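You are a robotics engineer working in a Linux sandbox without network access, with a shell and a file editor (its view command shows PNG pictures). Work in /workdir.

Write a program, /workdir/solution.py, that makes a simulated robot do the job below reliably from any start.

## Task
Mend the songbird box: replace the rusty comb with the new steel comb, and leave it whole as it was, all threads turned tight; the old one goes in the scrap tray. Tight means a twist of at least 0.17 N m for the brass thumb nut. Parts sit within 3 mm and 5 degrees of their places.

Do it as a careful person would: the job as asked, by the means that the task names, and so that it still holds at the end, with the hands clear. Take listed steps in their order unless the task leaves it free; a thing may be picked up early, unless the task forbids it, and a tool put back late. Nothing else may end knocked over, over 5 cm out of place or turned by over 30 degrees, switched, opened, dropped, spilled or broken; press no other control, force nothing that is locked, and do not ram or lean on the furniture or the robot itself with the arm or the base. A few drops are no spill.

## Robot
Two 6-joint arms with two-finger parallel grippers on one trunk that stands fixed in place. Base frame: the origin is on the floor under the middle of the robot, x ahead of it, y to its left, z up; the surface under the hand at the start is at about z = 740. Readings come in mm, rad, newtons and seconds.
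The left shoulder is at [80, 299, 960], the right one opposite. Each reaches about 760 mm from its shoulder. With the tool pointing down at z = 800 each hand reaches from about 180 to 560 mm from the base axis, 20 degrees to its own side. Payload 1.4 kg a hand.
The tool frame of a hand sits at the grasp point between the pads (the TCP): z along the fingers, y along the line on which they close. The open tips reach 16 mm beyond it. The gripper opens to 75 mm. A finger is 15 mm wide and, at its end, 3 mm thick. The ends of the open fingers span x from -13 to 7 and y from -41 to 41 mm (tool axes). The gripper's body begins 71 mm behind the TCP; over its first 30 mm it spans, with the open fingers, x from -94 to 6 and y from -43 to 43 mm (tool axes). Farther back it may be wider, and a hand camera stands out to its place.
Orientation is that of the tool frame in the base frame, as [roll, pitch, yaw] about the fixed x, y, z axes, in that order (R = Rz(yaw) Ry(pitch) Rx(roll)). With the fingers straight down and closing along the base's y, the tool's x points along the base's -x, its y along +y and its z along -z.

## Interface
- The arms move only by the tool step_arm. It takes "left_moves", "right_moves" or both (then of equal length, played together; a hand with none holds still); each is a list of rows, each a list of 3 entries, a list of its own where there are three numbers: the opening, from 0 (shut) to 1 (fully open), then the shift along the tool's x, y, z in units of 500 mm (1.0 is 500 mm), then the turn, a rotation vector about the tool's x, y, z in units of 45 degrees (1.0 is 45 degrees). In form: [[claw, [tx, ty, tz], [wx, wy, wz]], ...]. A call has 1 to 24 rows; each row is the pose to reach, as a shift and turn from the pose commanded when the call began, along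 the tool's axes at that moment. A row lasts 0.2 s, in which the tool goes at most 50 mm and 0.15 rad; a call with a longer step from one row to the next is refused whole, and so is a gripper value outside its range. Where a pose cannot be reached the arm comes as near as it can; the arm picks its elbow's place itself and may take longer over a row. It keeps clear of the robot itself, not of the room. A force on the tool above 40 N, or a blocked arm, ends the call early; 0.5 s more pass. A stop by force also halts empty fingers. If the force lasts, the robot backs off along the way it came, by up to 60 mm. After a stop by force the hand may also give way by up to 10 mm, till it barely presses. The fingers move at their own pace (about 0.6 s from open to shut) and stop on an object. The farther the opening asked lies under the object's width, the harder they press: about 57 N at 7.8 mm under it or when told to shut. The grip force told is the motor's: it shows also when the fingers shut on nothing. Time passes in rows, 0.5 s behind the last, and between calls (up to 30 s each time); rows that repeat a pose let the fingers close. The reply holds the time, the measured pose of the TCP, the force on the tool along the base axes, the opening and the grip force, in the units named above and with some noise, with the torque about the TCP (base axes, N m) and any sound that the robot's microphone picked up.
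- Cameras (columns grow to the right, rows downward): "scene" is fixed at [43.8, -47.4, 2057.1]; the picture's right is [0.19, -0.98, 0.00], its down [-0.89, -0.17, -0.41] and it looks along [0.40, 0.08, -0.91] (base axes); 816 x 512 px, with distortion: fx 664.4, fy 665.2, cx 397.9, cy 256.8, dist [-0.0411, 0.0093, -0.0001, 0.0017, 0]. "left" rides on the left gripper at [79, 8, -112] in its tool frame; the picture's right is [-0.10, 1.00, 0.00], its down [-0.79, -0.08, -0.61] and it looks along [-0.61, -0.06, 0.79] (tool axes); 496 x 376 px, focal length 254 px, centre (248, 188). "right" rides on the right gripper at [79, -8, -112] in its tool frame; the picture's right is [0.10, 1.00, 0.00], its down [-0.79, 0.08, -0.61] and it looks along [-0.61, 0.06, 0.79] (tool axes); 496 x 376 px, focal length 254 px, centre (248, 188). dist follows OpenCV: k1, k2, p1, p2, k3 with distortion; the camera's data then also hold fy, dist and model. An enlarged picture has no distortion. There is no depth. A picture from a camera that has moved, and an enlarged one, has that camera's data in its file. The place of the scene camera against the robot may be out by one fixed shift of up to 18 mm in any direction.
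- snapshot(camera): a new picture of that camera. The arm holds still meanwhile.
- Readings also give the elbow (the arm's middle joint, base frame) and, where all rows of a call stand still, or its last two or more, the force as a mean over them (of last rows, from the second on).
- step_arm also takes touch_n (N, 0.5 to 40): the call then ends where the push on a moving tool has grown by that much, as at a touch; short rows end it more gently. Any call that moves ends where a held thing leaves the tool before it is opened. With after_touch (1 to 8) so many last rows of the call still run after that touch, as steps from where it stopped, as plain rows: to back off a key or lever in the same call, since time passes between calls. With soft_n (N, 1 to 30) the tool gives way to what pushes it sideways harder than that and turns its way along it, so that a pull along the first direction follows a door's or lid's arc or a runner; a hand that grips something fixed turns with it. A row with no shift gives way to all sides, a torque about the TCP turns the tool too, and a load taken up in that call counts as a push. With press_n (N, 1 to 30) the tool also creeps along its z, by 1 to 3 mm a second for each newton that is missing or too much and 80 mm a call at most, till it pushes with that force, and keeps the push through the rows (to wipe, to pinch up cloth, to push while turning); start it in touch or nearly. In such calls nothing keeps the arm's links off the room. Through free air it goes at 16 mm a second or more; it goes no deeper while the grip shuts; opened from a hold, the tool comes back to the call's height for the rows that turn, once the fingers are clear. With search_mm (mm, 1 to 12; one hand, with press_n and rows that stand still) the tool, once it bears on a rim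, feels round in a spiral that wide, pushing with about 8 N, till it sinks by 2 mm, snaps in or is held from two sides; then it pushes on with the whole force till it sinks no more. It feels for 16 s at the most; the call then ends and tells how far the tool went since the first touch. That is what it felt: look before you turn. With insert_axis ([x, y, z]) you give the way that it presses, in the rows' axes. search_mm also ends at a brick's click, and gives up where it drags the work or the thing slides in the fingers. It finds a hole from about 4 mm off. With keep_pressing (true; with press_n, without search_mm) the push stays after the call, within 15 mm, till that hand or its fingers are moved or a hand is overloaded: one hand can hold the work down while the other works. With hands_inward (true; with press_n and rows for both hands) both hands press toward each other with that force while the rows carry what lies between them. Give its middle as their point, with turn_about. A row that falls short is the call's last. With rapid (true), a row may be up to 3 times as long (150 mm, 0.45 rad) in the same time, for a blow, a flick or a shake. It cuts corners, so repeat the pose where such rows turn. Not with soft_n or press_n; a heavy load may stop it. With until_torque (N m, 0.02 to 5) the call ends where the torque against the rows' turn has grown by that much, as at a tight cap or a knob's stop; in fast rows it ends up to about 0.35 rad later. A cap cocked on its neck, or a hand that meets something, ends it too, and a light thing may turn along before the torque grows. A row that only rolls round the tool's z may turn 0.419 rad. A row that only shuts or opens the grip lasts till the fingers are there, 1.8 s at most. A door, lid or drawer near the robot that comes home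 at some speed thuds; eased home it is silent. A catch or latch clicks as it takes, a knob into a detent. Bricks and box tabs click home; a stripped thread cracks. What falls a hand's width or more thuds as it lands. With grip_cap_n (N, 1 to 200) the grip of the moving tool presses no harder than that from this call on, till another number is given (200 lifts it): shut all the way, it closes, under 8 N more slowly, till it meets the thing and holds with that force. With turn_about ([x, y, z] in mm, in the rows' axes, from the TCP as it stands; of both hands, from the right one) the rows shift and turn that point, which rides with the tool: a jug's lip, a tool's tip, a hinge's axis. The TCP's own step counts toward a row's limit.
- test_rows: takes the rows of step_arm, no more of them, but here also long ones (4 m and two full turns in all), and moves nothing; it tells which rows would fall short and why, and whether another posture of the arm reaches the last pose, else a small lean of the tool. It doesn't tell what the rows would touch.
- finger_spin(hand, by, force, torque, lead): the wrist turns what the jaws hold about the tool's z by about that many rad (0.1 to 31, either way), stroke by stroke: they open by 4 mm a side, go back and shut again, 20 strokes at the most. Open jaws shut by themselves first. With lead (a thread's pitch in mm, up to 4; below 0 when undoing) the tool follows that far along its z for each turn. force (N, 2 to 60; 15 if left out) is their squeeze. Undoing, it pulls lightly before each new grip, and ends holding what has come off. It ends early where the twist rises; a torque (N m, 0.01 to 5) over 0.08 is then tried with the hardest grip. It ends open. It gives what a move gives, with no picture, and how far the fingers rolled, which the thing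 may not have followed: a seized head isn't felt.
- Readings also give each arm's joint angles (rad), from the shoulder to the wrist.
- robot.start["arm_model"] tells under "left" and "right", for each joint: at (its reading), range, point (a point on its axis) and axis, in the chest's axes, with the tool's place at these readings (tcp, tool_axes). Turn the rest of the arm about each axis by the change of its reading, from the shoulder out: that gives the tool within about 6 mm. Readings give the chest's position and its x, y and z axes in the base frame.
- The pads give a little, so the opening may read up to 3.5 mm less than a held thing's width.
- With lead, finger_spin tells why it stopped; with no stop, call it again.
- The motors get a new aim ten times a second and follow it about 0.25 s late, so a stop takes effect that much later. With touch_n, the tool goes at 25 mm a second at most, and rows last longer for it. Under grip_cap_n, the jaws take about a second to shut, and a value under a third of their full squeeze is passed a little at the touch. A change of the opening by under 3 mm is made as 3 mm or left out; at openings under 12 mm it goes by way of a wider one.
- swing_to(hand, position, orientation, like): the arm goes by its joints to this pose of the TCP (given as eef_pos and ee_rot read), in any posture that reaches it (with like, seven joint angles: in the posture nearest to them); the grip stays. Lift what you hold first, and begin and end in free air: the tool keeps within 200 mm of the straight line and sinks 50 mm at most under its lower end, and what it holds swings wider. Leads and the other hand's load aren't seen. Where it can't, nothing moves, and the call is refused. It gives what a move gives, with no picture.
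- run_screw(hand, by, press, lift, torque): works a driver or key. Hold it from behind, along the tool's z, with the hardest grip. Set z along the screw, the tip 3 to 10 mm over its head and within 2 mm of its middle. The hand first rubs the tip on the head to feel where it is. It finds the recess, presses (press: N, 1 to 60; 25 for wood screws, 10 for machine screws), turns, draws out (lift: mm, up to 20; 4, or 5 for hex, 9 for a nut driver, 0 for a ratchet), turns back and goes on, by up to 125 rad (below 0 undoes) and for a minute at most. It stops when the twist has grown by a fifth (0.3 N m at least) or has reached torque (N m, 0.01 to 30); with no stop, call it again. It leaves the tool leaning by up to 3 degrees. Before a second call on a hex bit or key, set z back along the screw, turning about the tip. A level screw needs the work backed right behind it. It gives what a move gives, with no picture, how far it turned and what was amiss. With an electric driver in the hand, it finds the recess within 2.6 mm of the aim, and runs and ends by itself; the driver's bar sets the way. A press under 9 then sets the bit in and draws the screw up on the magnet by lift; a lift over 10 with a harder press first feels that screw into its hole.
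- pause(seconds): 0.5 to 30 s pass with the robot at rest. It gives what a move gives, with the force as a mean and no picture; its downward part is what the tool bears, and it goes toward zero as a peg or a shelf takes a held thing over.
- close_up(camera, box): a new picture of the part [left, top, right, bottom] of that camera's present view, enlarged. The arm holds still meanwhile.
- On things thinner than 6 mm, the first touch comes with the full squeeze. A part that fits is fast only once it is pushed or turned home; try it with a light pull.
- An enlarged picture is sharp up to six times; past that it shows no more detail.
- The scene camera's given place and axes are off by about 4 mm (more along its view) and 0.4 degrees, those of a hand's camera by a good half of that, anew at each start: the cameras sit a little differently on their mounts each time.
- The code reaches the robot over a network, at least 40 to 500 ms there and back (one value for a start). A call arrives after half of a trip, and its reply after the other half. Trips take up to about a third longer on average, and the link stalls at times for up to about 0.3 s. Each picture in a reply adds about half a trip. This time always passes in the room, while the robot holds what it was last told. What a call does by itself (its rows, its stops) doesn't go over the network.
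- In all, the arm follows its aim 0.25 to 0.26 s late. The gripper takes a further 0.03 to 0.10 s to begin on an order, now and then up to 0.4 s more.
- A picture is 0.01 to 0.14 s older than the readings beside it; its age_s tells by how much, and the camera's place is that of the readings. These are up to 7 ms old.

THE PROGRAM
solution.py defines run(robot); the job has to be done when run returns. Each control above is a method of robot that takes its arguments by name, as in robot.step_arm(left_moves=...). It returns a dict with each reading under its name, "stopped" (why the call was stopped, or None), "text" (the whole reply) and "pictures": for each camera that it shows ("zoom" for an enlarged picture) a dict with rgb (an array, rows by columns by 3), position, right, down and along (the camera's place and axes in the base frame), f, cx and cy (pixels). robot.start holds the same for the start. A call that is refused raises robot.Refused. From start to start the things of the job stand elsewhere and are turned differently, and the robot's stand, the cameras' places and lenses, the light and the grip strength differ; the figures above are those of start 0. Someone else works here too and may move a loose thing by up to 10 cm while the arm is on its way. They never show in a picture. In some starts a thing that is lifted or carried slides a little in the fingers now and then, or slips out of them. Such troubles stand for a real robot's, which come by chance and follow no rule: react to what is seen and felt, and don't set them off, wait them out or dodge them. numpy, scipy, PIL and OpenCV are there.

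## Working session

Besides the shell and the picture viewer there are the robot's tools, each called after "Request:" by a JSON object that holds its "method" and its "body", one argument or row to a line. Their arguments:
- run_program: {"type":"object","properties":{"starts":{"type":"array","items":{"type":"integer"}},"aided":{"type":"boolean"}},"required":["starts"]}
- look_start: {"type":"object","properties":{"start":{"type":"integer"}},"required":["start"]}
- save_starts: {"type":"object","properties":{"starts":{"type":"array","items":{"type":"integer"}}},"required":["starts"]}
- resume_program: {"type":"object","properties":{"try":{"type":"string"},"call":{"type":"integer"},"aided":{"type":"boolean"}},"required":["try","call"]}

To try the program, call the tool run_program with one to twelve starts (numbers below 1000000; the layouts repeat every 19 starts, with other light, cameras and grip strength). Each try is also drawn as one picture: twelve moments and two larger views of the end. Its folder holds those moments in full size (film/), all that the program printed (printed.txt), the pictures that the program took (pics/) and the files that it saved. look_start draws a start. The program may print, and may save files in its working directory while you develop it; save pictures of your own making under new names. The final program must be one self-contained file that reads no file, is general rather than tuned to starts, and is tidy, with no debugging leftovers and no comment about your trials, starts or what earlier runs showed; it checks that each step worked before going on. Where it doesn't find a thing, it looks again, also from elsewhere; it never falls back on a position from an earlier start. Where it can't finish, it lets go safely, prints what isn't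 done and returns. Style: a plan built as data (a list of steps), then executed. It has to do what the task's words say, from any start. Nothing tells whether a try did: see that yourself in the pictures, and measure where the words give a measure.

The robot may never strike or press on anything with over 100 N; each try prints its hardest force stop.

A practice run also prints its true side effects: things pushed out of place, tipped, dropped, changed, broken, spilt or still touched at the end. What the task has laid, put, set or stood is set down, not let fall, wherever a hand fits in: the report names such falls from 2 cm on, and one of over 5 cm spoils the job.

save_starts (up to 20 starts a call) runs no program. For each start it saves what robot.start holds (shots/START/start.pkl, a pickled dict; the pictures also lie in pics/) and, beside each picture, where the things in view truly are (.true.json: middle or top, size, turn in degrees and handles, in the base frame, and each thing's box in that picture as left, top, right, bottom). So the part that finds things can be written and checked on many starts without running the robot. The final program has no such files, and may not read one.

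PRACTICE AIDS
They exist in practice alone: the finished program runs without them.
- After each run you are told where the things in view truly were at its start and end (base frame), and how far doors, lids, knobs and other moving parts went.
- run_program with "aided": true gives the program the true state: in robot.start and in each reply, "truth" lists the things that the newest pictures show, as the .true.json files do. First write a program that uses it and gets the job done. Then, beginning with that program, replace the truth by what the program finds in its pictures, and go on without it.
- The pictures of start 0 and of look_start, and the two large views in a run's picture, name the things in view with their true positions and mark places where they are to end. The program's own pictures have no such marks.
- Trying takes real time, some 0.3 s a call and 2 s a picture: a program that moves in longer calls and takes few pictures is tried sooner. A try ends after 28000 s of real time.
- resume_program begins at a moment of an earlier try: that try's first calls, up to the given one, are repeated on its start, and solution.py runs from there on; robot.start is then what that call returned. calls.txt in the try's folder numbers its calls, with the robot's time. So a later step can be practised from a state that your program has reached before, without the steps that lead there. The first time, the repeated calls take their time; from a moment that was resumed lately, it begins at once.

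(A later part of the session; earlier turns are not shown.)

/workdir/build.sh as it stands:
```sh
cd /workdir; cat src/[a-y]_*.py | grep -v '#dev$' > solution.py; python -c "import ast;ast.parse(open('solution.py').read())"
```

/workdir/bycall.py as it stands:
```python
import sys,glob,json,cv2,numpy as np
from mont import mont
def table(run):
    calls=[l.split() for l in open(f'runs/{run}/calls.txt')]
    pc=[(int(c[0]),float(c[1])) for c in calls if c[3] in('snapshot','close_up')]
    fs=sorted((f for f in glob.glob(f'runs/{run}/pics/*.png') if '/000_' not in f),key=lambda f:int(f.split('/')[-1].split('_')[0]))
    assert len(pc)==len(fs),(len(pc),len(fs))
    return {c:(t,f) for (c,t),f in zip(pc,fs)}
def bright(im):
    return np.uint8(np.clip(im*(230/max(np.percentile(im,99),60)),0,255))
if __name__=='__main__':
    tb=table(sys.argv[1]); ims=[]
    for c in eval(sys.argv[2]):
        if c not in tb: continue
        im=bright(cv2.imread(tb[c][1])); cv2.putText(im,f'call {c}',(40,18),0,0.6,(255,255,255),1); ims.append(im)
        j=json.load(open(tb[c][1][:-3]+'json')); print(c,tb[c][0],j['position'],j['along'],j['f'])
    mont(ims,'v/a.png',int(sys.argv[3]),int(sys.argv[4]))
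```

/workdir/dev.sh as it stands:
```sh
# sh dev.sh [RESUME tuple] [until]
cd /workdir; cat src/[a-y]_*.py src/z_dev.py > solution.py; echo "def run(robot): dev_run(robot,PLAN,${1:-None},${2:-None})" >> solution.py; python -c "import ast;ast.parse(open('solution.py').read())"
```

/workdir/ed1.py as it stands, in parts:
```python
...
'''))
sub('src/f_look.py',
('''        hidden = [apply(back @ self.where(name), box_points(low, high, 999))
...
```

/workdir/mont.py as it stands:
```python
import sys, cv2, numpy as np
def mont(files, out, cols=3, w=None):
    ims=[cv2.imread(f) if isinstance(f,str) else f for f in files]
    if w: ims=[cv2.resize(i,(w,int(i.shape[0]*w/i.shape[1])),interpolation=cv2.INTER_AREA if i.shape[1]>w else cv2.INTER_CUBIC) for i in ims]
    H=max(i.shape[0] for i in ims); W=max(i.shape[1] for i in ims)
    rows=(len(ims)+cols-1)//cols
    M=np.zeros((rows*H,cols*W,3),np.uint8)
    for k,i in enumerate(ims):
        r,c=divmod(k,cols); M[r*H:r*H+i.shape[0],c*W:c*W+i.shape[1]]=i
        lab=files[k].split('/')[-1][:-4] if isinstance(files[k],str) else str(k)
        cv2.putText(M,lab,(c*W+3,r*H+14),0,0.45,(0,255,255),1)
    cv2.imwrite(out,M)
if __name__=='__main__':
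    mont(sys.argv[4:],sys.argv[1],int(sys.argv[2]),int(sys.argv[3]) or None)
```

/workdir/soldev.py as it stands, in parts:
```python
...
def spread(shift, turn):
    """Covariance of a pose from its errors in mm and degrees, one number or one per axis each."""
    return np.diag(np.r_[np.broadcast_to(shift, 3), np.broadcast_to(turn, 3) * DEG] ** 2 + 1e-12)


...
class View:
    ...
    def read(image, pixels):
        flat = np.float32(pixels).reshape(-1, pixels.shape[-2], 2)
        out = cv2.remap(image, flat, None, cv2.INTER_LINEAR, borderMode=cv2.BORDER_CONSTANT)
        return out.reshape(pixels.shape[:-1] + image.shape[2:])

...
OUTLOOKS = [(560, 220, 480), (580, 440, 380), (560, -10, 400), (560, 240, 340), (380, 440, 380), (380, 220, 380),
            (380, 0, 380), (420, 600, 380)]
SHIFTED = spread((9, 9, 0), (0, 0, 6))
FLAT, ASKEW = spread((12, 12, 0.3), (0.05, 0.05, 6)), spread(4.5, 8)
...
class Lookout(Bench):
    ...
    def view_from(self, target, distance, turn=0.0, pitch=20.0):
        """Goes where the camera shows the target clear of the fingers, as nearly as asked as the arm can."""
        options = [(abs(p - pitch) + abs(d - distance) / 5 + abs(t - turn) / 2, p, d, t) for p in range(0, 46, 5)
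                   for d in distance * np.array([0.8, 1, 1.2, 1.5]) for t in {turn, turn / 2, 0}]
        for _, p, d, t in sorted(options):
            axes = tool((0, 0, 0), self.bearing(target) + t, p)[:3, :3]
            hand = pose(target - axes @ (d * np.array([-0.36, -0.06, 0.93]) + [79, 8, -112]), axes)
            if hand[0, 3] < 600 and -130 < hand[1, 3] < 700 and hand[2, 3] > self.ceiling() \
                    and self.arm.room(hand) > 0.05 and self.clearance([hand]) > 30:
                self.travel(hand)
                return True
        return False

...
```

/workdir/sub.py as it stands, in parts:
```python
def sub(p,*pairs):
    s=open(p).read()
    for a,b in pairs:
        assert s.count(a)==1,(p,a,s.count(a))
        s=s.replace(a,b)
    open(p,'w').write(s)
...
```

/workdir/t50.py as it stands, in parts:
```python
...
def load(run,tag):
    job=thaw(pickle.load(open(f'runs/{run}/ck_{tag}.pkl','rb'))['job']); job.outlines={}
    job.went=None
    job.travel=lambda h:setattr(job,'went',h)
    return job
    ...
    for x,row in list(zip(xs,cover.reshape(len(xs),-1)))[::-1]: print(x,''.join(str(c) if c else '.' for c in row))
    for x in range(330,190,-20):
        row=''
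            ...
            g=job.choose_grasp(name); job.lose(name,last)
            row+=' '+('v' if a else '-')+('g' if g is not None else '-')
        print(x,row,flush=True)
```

```bash
cd /workdir && cat sub.py && python - <<'E'
import re
p='src/f_look.py'; s=open(p).read()
s=s.replace("""            (380, 0, 380), (420, 600, 380)]""","""            (380, 0, 380), (420, 600, 380), (250, 300, 340)]""")
old="""        options = [(abs(p - pitch) + abs(d - distance) / 5 + abs(t - turn) / 2, p, d, t) for p in range(0, 46, 5)
                   for d in distance * np.array([0.8, 1, 1.2, 1.5]) for t in {turn, turn / 2, 0}]
        for _, p, d, t in sorted(options):
"""
new="""        options = [(abs(t) == SIDEWAYS, abs(p - pitch) + abs(d - distance) / 5 + abs(t - turn) / 2, p, d, t)
                   for p in range(0, 46, 5) for d in distance * np.array([0.8, 1, 1.2, 1.5])
                   for t in {turn, turn / 2, 0, -SIDEWAYS, SIDEWAYS}]
        for *_, p, d, t in sorted(options):
"""
assert old in s; s=s.replace(old,new)
s=s.replace("SHIFTED = spread(","SIDEWAYS = 85  # the hand's turn to look at what lies too near the robot to be faced\nSHIFTED = spread(",1)
open(p,'w').write(s)
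E
sh dev.sh && cp solution.py soldev.py && sh build.sh && sed -i "s/row+=' '+('v' if a else '-')+('g' if g is not None else '-')/row+=' '+('v' if a else '-')+('g' if g is not None else '-')+(txt(job.went) if a and x<260 and 200<=y<=400 else '')/" t50.py && time python t50.py
```

```text
def sub(p,*pairs):
    s=open(p).read()
    for a,b in pairs:
        assert s.count(a)==1,(p,a,s.count(a))
        s=s.replace(a,b)
    open(p,'w').write(s)
def between(p,a,b,new):
    s=open(p).read(); i=s.index(a); j=s.index(b,i) if b else len(s); open(p,'w').write(s[:i]+new+s[j:])
{'box': '(537,192,740,-1|0)', 'cover': '(441,422,740,17|0)', 'rusty comb': '(621,12,744,-28|0)', 'bird': '(403,269,740,85|0)', 'tray': '(615,2,740,-0|0)', 'far nut': '(371,32,740,-130|0)', 'near nut': '(471,31,740,-93|0)', 'dome': '(375,149,740,-26|0)'}
(405, 3, 400) True (317,100,974,-41|165)
(380, 0, 380) True (318,78,968,-43|170)
(380, 220, 380) True (288,258,968,-14|170)
(560, -10, 400) True (425,93,948,-32|155)
(560, 220, 480) True (340,276,1003,-9|155)
(560, 240, 340) True (437,267,907,-7|155)
(250, 300, 340) True (257,362,940,-85|175)
(380, 440, 380) True (284,414,968,24|170)
(580, 440, 380) True (427,414,934,15|155)
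(420, 600, 380) True (320,536,958,40|165)
750 1112234555544444455665565545555677755666665543333
730 1112233555554444555665565545556777656666655534333
710 1111233455554444556665555545556776666666655444444
690 1111233455555444556665555545567777666666555544455
670 2111133345555444556665556565577877666666556445554
650 2211133345555545556665557566678876666666565455444
630 2221123344555555566665557567888776666666665554443
610 2222123344455555566665557688888776666667775544433
590 2222222334455555566665556988887776666777775443333
570 2222222334445555666665567888877766667777765433333
550 2222223334445555666665667878877766677777755333333
530 2222223343444555666676667877777766777777644333333
510 3222223334444555666766678877667677777777544333333
490 3332222334544445667766667876666777777775444433333
470 2333223333454444556766655666667677777765444444433
450 2233333333344334445544445566676666776665434444333
430 2222333333233223335444444445776666666665444444444
410 2222222222233333343333444444665566556555445444444
390 2222222222223333233333333344455555544555554444444
370 2222222222223332233333333333335555444445444444444
350 2222222222222222233333333333322434444443444444433
330 2222222222221111233333333332222133333333344443222
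310 2222222222111111122333332222211113333333333332222
290 2222222221111111122221222221111112333333333222222
270 2222222111111111121111112111111111233333332222222
250 222222111111111..11111111..1111111123333222222222
230 11221111111......11111111.....1111112332222222222
210 11111111.........1111111111......1111122222222222
190 1...1............111111111111......1..22222222222
330  vg vg vg vg vg vg vg vg vg vg vg v- vg vg vg vg vg vg
310  vg vg vg vg vg vg vg vg vg vg vg vg vg vg vg vg vg vg
290  vg vg vg vg vg vg vg vg vg vg vg vg vg vg vg vg vg vg
270  vg vg vg vg vg vg vg vg vg vg vg vg vg vg vg vg vg vg
250  vg vg vg vg vg vg vg(246,404,831,3|175) vg(254,354,831,0|180) vg(253,354,859,-85|160) vg(225,202,859,70|160) vg(253,204,831,0|180) vg vg vg vg vg vg vg
230  vg vg vg vg vg vg vg(205,448,859,-55|160) vg(221,393,863,-69|165) vg(233,354,859,-85|160) vg(215,231,869,69|175) vg(217,194,870,0|180) vg vg vg vg vg vg vg
210  vg vg vg vg vg vg v-(168,470,914,-51|165) v-(188,428,914,-67|165) v-(214,334,866,-85|170) v-(174,194,920,67|170) v-(160,155,920,51|170) v- v- v- v- v- v- v-
real	1m10.001s
user	1m9.101s
sys	0m0.095s
```

```bash
cd /workdir && python - <<'E'
from sub import sub
sub('src/f_look.py',("(420, 600, 380), (250, 300, 340)]","(420, 600, 380), (240, 380, 340), (240, 210, 340)]"))
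E
sh dev.sh && cp solution.py soldev.py && sh build.sh && sed -i "s/for x in range(330,190,-20)/for x in ()/" t50.py && python t50.py | tail -42 | grep -v "^[4-7]" && cat src/h_fit.py
```

```text
{'box': '(537,192,740,-1|0)', 'near nut': '(471,31,740,-93|0)', 'bird': '(403,269,740,85|0)', 'tray': '(615,2,740,-0|0)', 'far nut': '(371,32,740,-130|0)', 'cover': '(441,422,740,17|0)', 'dome': '(375,149,740,-26|0)', 'rusty comb': '(621,12,744,-28|0)'}
(405, 3, 400) True (317,100,974,-41|165)
(380, 0, 380) True (318,78,968,-43|170)
(380, 220, 380) True (288,258,968,-14|170)
(560, -10, 400) True (425,93,948,-32|155)
(240, 210, 340) True (274,262,940,-112|175)
(560, 220, 480) True (340,276,1003,-9|155)
(560, 240, 340) True (437,267,907,-7|155)
(240, 380, 340) True (221,439,940,-61|175)
(380, 440, 380) True (284,414,968,24|170)
(580, 440, 380) True (427,414,934,15|155)
(420, 600, 380) True (320,536,958,40|165)
390 2222222222334444333333333344455555555666665555555
370 2222222222334443333333332333335555555556555555555
350 2222222222233333333333323333322445555554555555544
330 2222222222232222333333333332222244444444455554333
310 2222222222122222222333232222222224444444444443333
290 222222222111222222222.222222222223444444444333333
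270 22222221111122222211..112222222222344444443333333
250 2222221111111221111111111112222222234444222233222
230 11221111111..1111111122222211.1111112332222222222
210 11111111......111111222222222111.1111122222222222
190 1...1.........11111122222222211111121132222222222


# ---------------------------------------------------------------- fitting parts on the box

ASIDE = [(0, 0), (0, 0), (-1.2, 0), (1.2, 0), (0, -1.2), (0, 1.2), (0, 0), (-2.4, 0), (2.4, 0), (0, -2.4), (0, 2.4)]


class Fitting(Handling):
    def __init__(self, robot):
        super().__init__(robot)
        self.amiss = set()  # nuts that are on their studs the wrong way

    def height_over(self, seat):
        return (inv(self.places["box"] @ seat) @ self.arm.T @ self.hold)[2, 3]

    def hand_over(self, seat, height):
        return raised(self.places["box"] @ seat, height) @ inv(self.hold)

    def seat_for_held(self, yaw=None):
        """The held part's seat; a round part's is turned so that the hand faces along yaw."""
        part = PARTS[self.held]
        turn = (part.yaw if yaw is None else yaw) - facing(inv(self.hold))
        return part.seat @ level(0, 0, 0, 0 if part.symmetry else turn)

    def held_handily(self):
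        """Whether the held part can go on the box as it is gripped."""
        part, seat = PARTS[self.held], self.seat_for_held()
        hand = seat @ inv(self.hold)
        bank, pitch = np.arcsin(abs(hand[2, 1])) / DEG, np.arcsin(-hand[2, 0]) / DEG
        return abs(wrap(facing(hand) - part.yaw)) < 20 and bank < 10 and abs(pitch - part.pitch) < 12 \
            and all(self.arm.room(self.hand_over(seat, height)) > 0.05 for height in (0, part.free + 16))

    def line_up(self, seat):
        """Measures the box and the held part in the same pictures; the cover hides the box."""
        part = PARTS[self.held]
        if self.held == "cover":
            self.inspect()
            return
        views = self.pictures("box", apply(seat, (0, 0, part.entry)), min(part.radius + 12, 60))
        self.inspect(views)
        self.expect_at_place("box", views)

    def peer_round(self, seat):
        """Measures the box from both sides of the held cover."""
        for side in (-1, 1):
            self.travel(self.hand_over(pose((-70, 175 * side, 0)) @ seat, PARTS["cover"].free))
            self.expect_at_place("box", [self.arm.view()])

    def feel_down(self, seat, depth):
        """Lowers the held part till it catches or is within depth of its seat; tells whether it got there."""
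        part, height, last = PARTS[self.held], self.height_over(seat), np.inf
        while depth < height < last - 1:
            self.arm.go(self.hand_over(seat, min(height, part.entry) - 9), pace=2.5, rest=2)
            self.check()
            height, last = self.height_over(seat), height
            log(f"    height {height:.1f}") #dev
        return height <= depth

    def thread_on(self, seat, depth):
        """Brings the held part onto what takes it, to within depth of its seat; where it catches, it is tried aside."""
        arm, part = self.arm, PARTS[self.held]
        if self.held == "cover":
            self.peer_round(seat)
        self.travel(self.hand_over(seat, part.free + 16))
        self.line_up(seat)
        for x, y in ASIDE:
            aim = pose((x, y, 0)) @ seat
            arm.go(self.hand_over(aim, part.entry + 6), pace=8)
            self.check()
            self.line_up(seat)
            arm.settle(self.hand_over(aim, part.entry + 3), within=0.6)
            log("    peck", x, y, (inv(self.places["box"]) @ arm.T @ self.hold)[:2, 3] - seat[:2, 3]) #dev
            if self.feel_down(aim, depth):
                return
        raise Trouble(f"the {self.held} does not go on")

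    def snap_home(self, seat):
        """Pushes the held part ever harder till it is heard to take."""
        arm = self.arm
        for push in range(8, 125, 6):
            arm.go(self.hand_over(seat, -push), pace=3, rest=2)
            if re.search("snap|click", arm.text):
                return
            self.check()
            if arm.force[2] > 33:
                break
        arm.go(self.hand_over(seat, 0), pace=6)
        raise Trouble(f"the {self.held} does not click home")

    def gauge(self, name, cov, share=SHOWS):
        """Measures a part on the box; gives its pose beside its seat, or None if it doesn't show there."""
        part, seat = PARTS[name], self.seated[name]
        views = self.pictures("box", apply(seat, part.middle), np.clip(part.radius + 12, 45, 60))
        box = self.sight("box", views, without=name)
        fit = Fit(views, part.shape, box.T @ seat, cov, [(self.shape("box", name), box.T)])
        log(f"    gauge {name} share {fit.share:.2f} n {fit.count}", as_nudge(inv(box.T @ seat) @ fit.T) / SIX) #dev
        return inv(box.T @ seat) @ fit.T if box.good and fit.share > share and fit.count > 40 else None

    def check_seat(self, name):
        """Sees that a part sits in its place, from a second side if it doesn't seem to."""
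        part, seat = PARTS[name], self.seated[name]
        for turn in (None, -20, 35):
            if turn:
                self.view_from(apply(self.where(name), part.middle), 170 + 1.2 * part.radius, turn, 25)
            off = self.gauge(name, spread((1.2, 1.2, 2), (1, 1, 3)))
            if off is not None and np.linalg.norm(off[:3, 3]) < 2.5 and lean(off) < 2.5 \
                    and (abs(heading(off)) < 3.5 or not part.symmetry):
                return
        if off is None:
            self.lose(name, self.where(name))
        else:
            self.seated[name] = seat @ off
        raise Trouble(f"the {name} does not sit in its place")

    def seen_on_box(self, name):
        """Looks whether a part that was lost close to its seat is there, or has stuck on its way down."""
        part, last = PARTS[name], self.lost[name]
        seat = raised(part.seat, min(part.entry / 2, 5))
        if last is None or np.linalg.norm((self.places["box"] @ seat - last)[:2, 3]) > 40:
            return False
        self.seated[name] = seat
        self.view_from(apply(self.where(name), part.middle), 170 + 1.2 * part.radius, -20, 25)
        off = self.gauge(name, spread((1.5, 1.5, max(3, part.entry / 3)), (3, 3, 6)), share=0.45)
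        if off is None or (seat @ off)[2, 3] < part.seat[2, 3] - 2.5:
            self.lose(name, last)
            return False
        self.seated[name] = seat @ off
        del self.lost[name]
        return True

    # ------------------------------------------------------------ the nuts

    def nut_pose(self, name, yaw, rise=0.0):
        part = PARTS[name]
        return raised(self.places["box"] @ self.seated.get(name, part.seat) @ part.grasp(yaw, part.pitch), rise)

    def nut_height(self, name):
        return self.seated[name][2, 3] - PARTS[name].seat[2, 3]

    def swing(self, name):
        """The widest range of headings through which the hand can turn a nut."""
        yaws = [yaw for yaw in range(-100, 91, 5) if self.arm.room(self.nut_pose(name, yaw)) > 0.13]
        if len(yaws) < 12:
            raise Trouble(f"the {name} is out of reach")
        return yaws[0], yaws[-1]

    def arc(self, name, start, end, step, rise=0.0):
        """The rows that turn the hand about a nut's axis; the last is repeated."""
        shares = [*np.linspace(0, 1, int(abs(end - start) / step) + 2)[1:], 1]
        return [self.arm.as_read(self.nut_pose(name, start + share * (end - start), rise * share)) for share in shares]

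    def gauge_nut(self, name):
        """Corrects the height of a nut on its stud, as reckoned from its turns, by a picture."""
        off = self.gauge(name, spread((0.2, 0.2, 1.2), 0.1))
        if off is not None:
            self.seated[name] = raised(self.seated[name], off[2, 3])
        log(f"    nut height {self.nut_height(name):.2f}") #dev

    def reach_round(self, name, start):
        """Sets the open fingers round a nut, facing along start."""
        part = PARTS[name]
        self.approach(name, part.grasp(0, part.pitch))
        for here, there in ((0, -start), (-start, start)) if start < 0 else ((0, start),):
            self.arm.send(self.arc(name, here, np.clip(there, *self.swing(name)), 20), rapid=True)
            self.gauge_nut(name)

    def swing_back(self, name, here, start):
        """Lets go of a nut and turns the hand back for the next stroke."""
        rows = [self.arm.as_read(self.nut_pose(name, here))] * 2 + self.arc(name, here, start, 24)
        self.arm.send(rows, [0] + [PARTS[name].width + 11] * (len(rows) - 1), rapid=True)
        self.check()

    def draw_off(self, name):
        """Pulls lightly at the gripped nut, and lifts it off its stud if it is free."""
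        arm, low = self.arm, self.arm.T
        arm.go(raised(low, 13), pace=6, rest=2)
        if arm.T[2, 3] - low[2, 3] > 3.5:
            self.carry(name, low)
            arm.go(raised(low, 25), pace=8)
            self.check()
            self.inspect()
        return self.held == name

    def unscrew(self, name):
        """Turns a nut off stroke by stroke; near the thread's end it is tried with a pull after each."""
        arm, (start, end) = self.arm, self.swing(name)
        rise = THREAD_PITCH * (end - start) / 360
        self.reach_round(name, start)
        for count in range(int((5 + max(0.0, LOOSE - self.nut_height(name))) / rise)):
            self.grip(name)
            yaw = end if count or self.nut_height(name) < LOOSE else start
            if yaw == end:
                arm.send(self.arc(name, start, end, 10, rise), rapid=True)
                self.check()
                self.seated[name] = raised(self.seated[name], rise)
            loose = self.nut_height(name) >= LOOSE or name in self.amiss
            if loose and self.draw_off(name):
                return
            self.swing_back(name, yaw, start)
            if loose or count % 3 == 0:
                self.gauge_nut(name)
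        raise Trouble(f"the {name} does not come off")

    def start_nut(self):
        """Sets the held nut on its stud and gives it a first turn."""
        arm, name, part = self.arm, self.held, PARTS[self.held]
        end, start = self.swing(name)
        seat = self.seat_for_held(start)
        self.thread_on(seat, 7.5)
        self.lower(self.places["box"] @ raised(seat, 4.5))
        turn = [arm.as_read(self.hand_over(seat @ level(0, 0, 0, a), 0)) for a in np.linspace(0, end - start, 20)]
        arm.send(turn + turn[-1:], rapid=True, until_torque=0.25)
        height, here = self.height_over(seat), facing(inv(self.places["box"]) @ arm.T)
        self.held, self.seated[name] = None, raised(part.seat, np.clip(height, 4, 5))
        self.swing_back(name, here, start)

    def wind(self, name, start, end):
        """One stroke down the thread, which ends early where the nut resists; gives the heading that it got to."""
        arm = self.arm
        self.grip(name)
        arm.send(self.arc(name, start, end, 10, THREAD_PITCH * (end - start) / 360), rapid=True, until_torque=0.2)
        yaw = facing(inv(self.places["box"]) @ arm.T)
        self.seated[name] = raised(self.seated[name], THREAD_PITCH * (yaw - start) / 360)
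        return yaw

    def tighten(self, name, yaw, end, drag):
        """Twists a nut up step by step; gives the heading that it got to and the twist beyond the wrist's drag."""
        twist = 0.0
        while yaw > end + 4 and twist < TIGHT:
            yaw -= 6
            self.arm.glide([self.arm.as_read(self.nut_pose(name, yaw))], rest=3)
            self.check()
            twist = max(twist, self.arm.torque[2] - drag)
        return yaw, twist

    def run_down(self, name):
        """Turns a nut that is on its stud down till it is tight, or as tight as the pads can make it."""
        arm, (end, start), drags, stalls = self.arm, self.swing(name), [0.05], 0
        for count in range(int(8 * 360 / THREAD_PITCH / (start - end))):
            if count % 3 == 0 or stalls:
                self.gauge_nut(name)
            yaw, twist = self.wind(name, start, end), 0.0
            if "torque" not in (arm.stopped or ""):
                drags.append(arm.torque[2])
            else:
                stalls += 1
                if self.nut_height(name) < DOWN:
                    yaw, twist = self.tighten(name, yaw, end, max(0.05, np.median(drags)))
            done = twist >= (TIGHT if stalls < 3 else TIGHT_ENOUGH)
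            self.swing_back(name, yaw, yaw if done else start)
            if done:
                self.gauge_nut(name)
                if -SUNK < self.nut_height(name) < DOWN:
                    arm.go(raised(arm.T, 30), pace=8)
                    return
            if done or stalls > 4:
                break
        self.amiss.add(name)
        raise Trouble(f"the {name} does not come tight at its seat")
```

```bash
cd /workdir && python - <<'E'
from sub import sub
sub('src/f_look.py',("(420, 600, 380), (240, 380, 340), (240, 210, 340)]","(420, 600, 380), (250, 410, 340), (250, 300, 340), (250, 190, 340)]"))
E
sh dev.sh && cp solution.py soldev.py && sh build.sh && python t50.py | tail -44 | grep -v "^[4-7]"
cat > inside.py <<'E'
"montage of the last close-up of the works (before the cover is fetched) for each run of a batch"
import sys,glob,json,cv2,numpy as np
from bycall import table,bright
from mont import mont
ims=[]
for d in sorted(glob.glob(f'runs/{sys.argv[1]}_start*')):
    if d.endswith('.link'): continue
    run=d.split('/')[-1]; tb=table(run); cs=sorted(tb)
    J={c:json.load(open(tb[c][1][:-3]+'json')) for c in cs}
    # gauge pictures: camera low over a nut; pairs (snapshot, close_up) 
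    low=[c for c in cs if 'zoom' in tb[c][1] and c-1 in tb and 'left' in tb[c-1][1] and 880<J[c]['position'][2]<905]
    c=low[-1]
    for k in (c-1,c):
        im=bright(cv2.imread(tb[k][1])); cv2.putText(im,f'{run} call {k}',(40,18),0,0.6,(255,255,255),1); ims.append(im)
mont(ims,'v/a.png',4,470)
E
python inside.py 046
```

```text
{'tray': '(615,2,740,-0|0)', 'bird': '(403,269,740,85|0)', 'near nut': '(471,31,740,-93|0)', 'box': '(537,192,740,-1|0)', 'far nut': '(371,32,740,-130|0)', 'cover': '(441,422,740,17|0)', 'rusty comb': '(621,12,744,-28|0)', 'dome': '(375,149,740,-26|0)'}
(405, 3, 400) True (317,100,974,-41|165)
(380, 0, 380) True (318,78,968,-43|170)
(380, 220, 380) True (288,258,968,-14|170)
(560, -10, 400) True (425,93,948,-32|155)
(250, 190, 340) True (287,240,940,-115|175)
(560, 220, 480) True (340,276,1003,-9|155)
(560, 240, 340) True (437,267,907,-7|155)
(250, 300, 340) True (257,362,940,-85|175)
(250, 410, 340) True (225,467,940,-55|175)
(380, 440, 380) True (284,414,968,24|170)
(580, 440, 380) True (427,414,934,15|155)
(420, 600, 380) True (320,536,958,40|165)
390 2222222333334444344444333355566666655666665555555
370 2222222233334443344443333344446666555556555555555
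350 2222222233333333344443333444433545555554555555544
330 2222222223332222344433334443333244444444455554333
310 2222222223222222233333333333322224444444444443333
290 2222222221222222232221233332222223444444444333333
270 2222222111222222232111123222222222344444443333333
250 2222221111122221122222333223333222245444333333333
230 11221111111.1111122223333222222222223432222222222
210 11111111....1111122223333332221112222233222222222
190 1...1........111122233333333321111121133333333222
```

View /workdir/v/a.png

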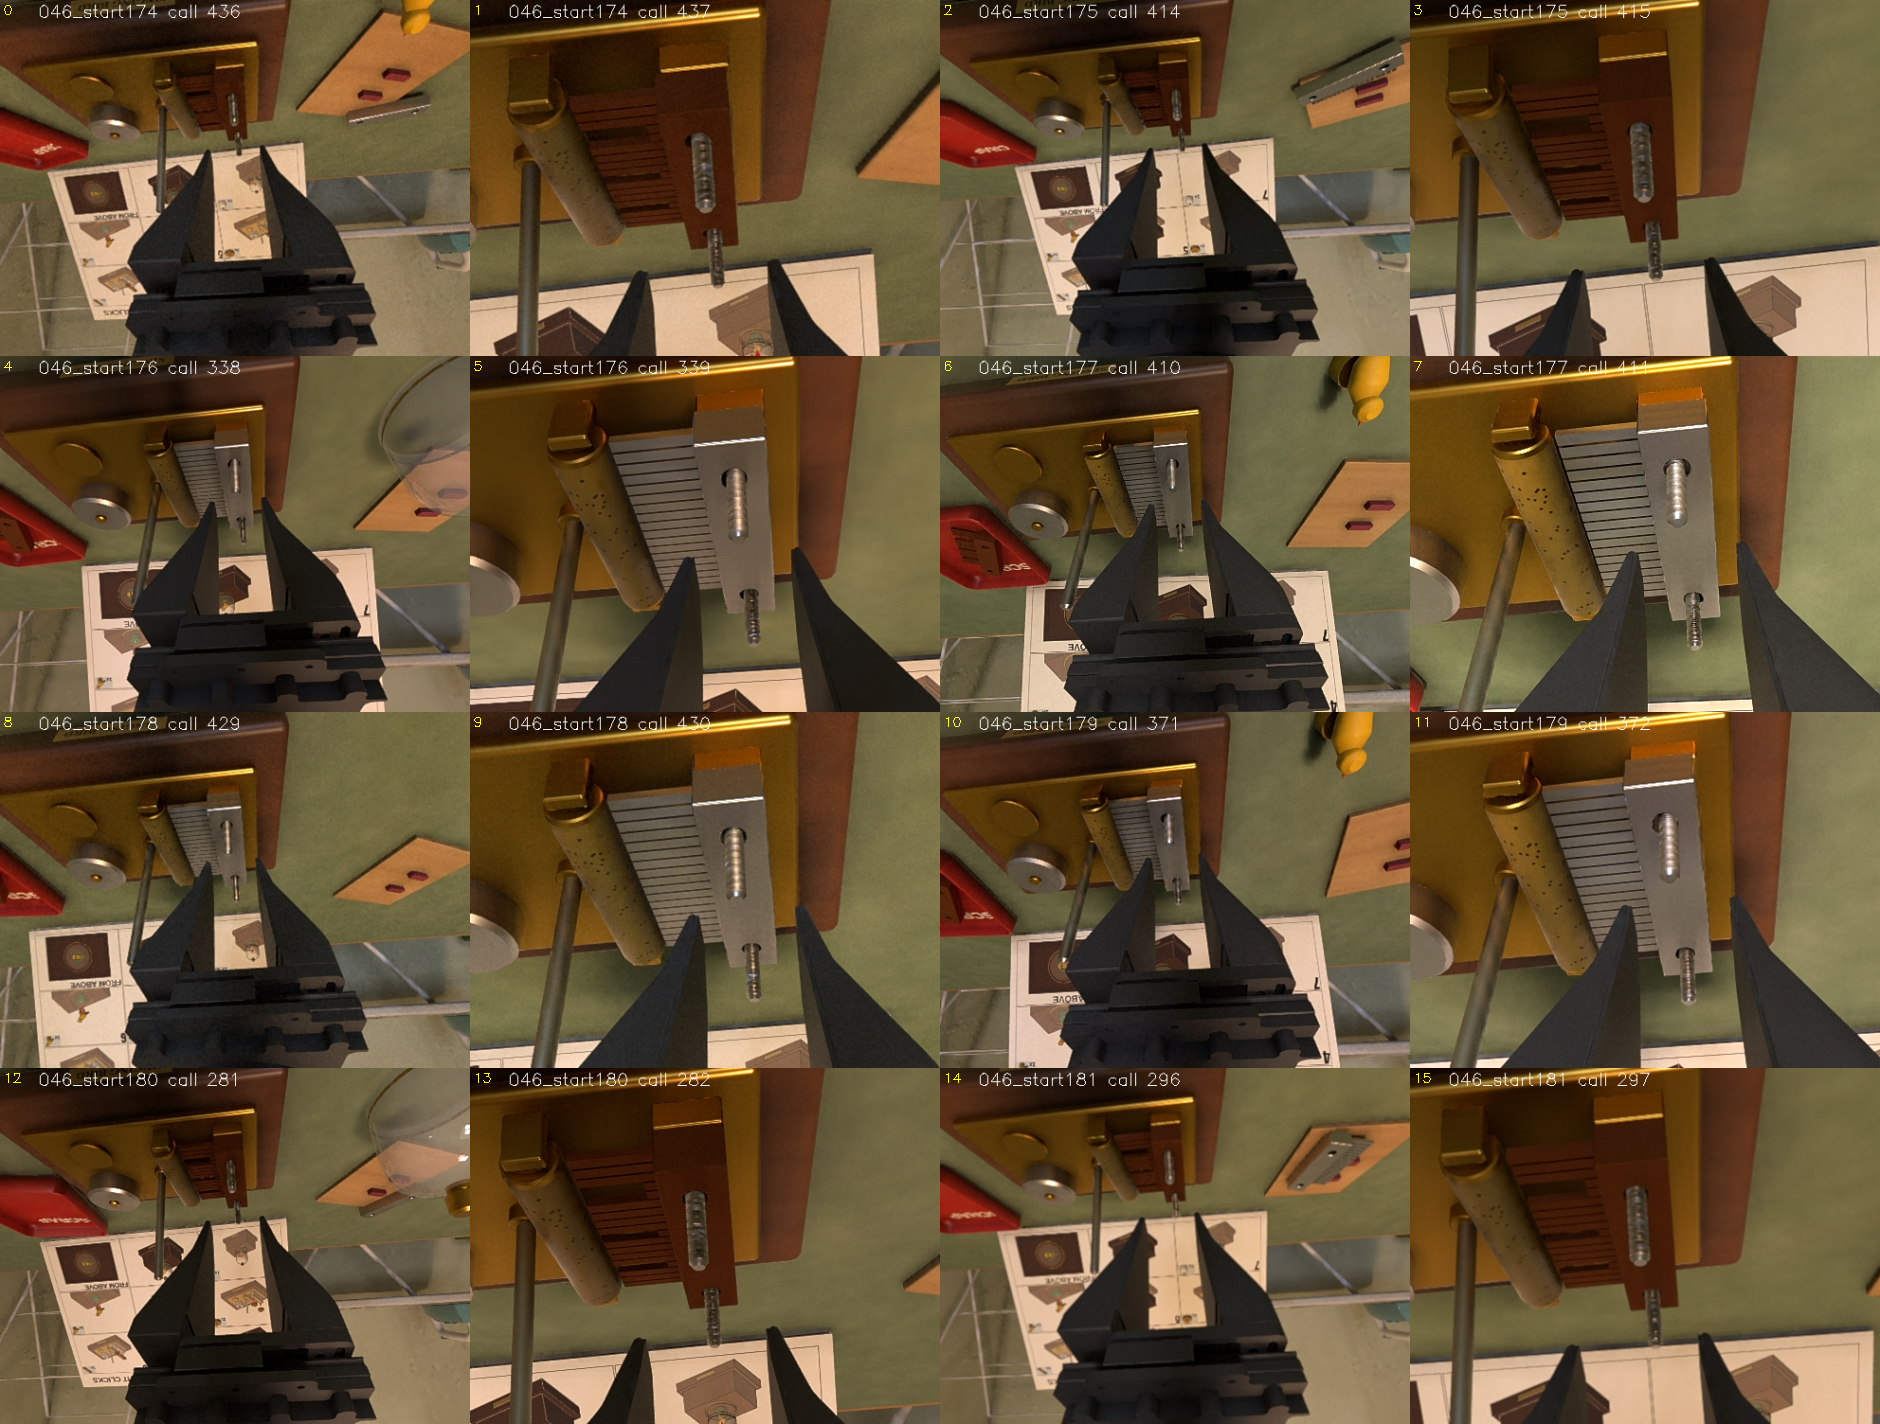

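```bash
cd /workdir && sed -i "s/880<J\[c\]\['position'\]\[2\]<905/880<J[c]['position'][2]<915/" inside.py && python bycall.py 046_start176 "range(540,647)" 8 200 | cut -c1-60 | head -24 && python inside.py 046
```

```text
549 1042.6 [360.2, 201.2, 958.9] [0.8612, -0.0845, -0.5012] 
568 1069.7 [359.7, 200.1, 948.7] [0.8628, -0.0828, -0.4987] 
569 1070.0 [359.7, 200.1, 948.7] [0.8628, -0.0828, -0.4986] 
571 1074.3 [270.0, 267.8, 895.9] [0.8046, 0.4376, -0.4013] 7
573 1076.6 [266.3, 265.7, 863.3] [0.7985, 0.4444, -0.4062] 7
575 1079.4 [267.0, 264.8, 820.2] [0.7979, 0.4456, -0.406] 67
581 1087.0 [264.4, 264.5, 843.3] [0.7948, 0.4423, -0.4154] 6
584 1095.9 [491.2, 319.6, 958.0] [-0.0654, -0.9115, -0.4062]
585 1096.3 [491.2, 319.6, 958.0] [-0.0654, -0.9115, -0.4062]
587 1098.5 [490.2, 318.1, 948.6] [-0.0718, -0.9108, -0.4066]
588 1098.8 [490.2, 318.1, 948.6] [-0.0718, -0.9107, -0.4066]
604 1123.2 [486.9, 319.2, 974.0] [-0.0409, -0.925, -0.3776] 
605 1123.5 [486.9, 319.3, 974.1] [-0.0408, -0.9251, -0.3775]
608 1131.5 [339.0, 367.4, 944.8] [0.9263, 0.1195, -0.3571] 2
610 1133.6 [337.8, 369.0, 913.6] [0.9252, 0.1238, -0.3586] 2
612 1135.8 [339.1, 369.1, 896.3] [0.9255, 0.1236, -0.358] 25
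618 1143.7 [334.8, 368.7, 915.8] [0.9174, 0.1219, -0.3789] 2
620 1148.2 [355.4, 202.3, 1073.0] [0.8874, -0.0958, -0.4509]
621 1148.6 [355.4, 202.3, 1073.0] [0.8874, -0.0958, -0.451] 
623 1152.3 [356.2, 202.4, 1006.9] [0.8943, -0.0908, -0.4382]
624 1152.7 [356.2, 202.4, 1006.9] [0.8943, -0.0908, -0.4383]
633 1164.2 [355.6, 203.1, 1005.6] [0.8945, -0.0869, -0.4385]
634 1164.5 [355.6, 203.1, 1005.6] [0.8945, -0.0869, -0.4385]
644 1178.1 [358.9, 201.6, 1021.4] [0.8945, -0.0844, -0.439] 
```

View /workdir/v/a.png

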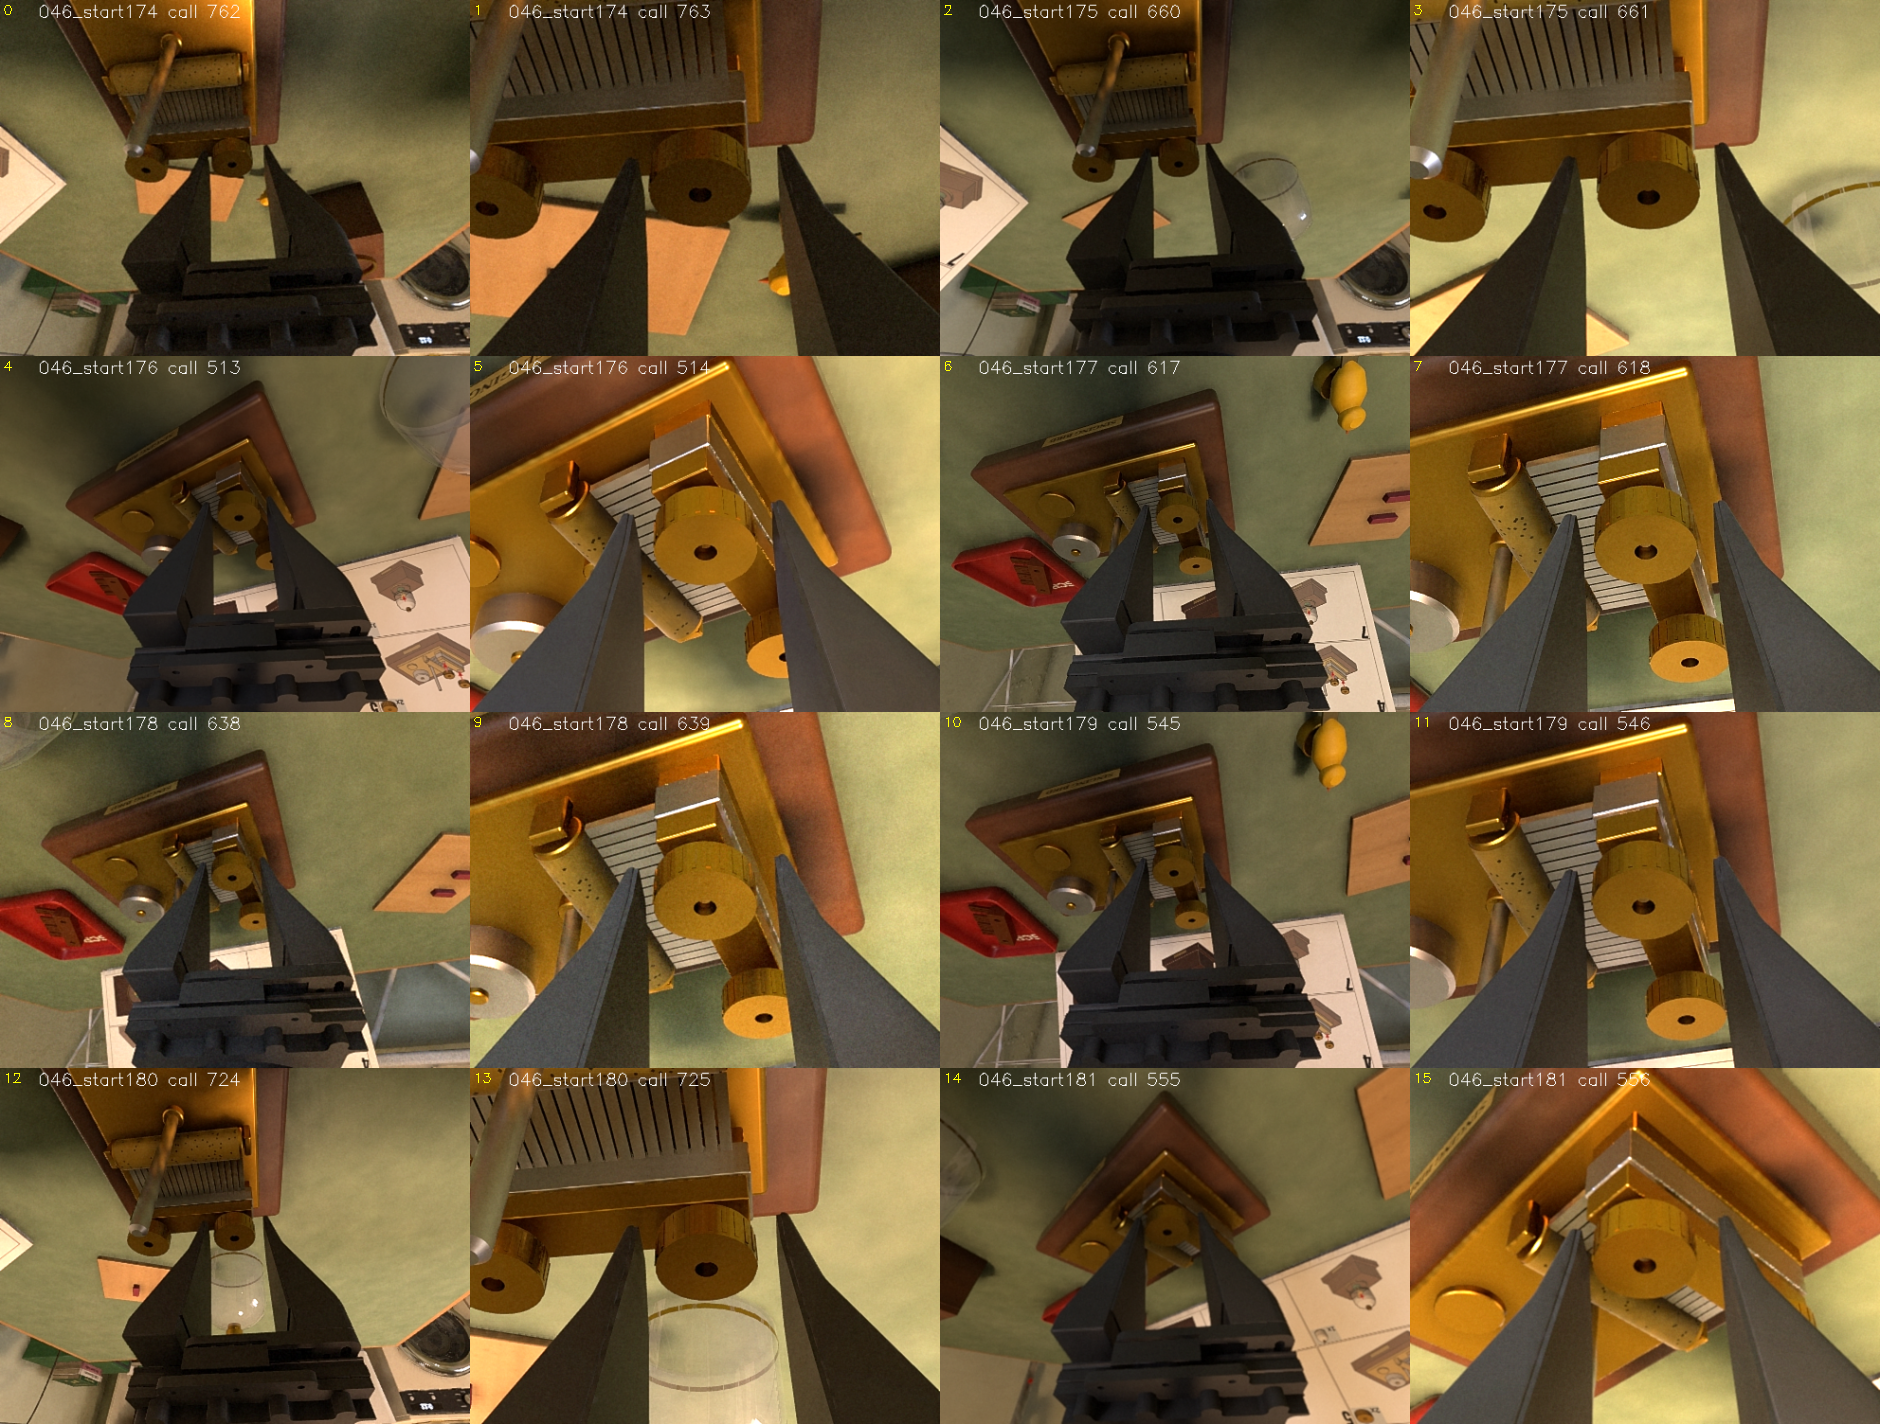

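```bash
cd /workdir && sh dev.sh
```

```text
(no output)
```

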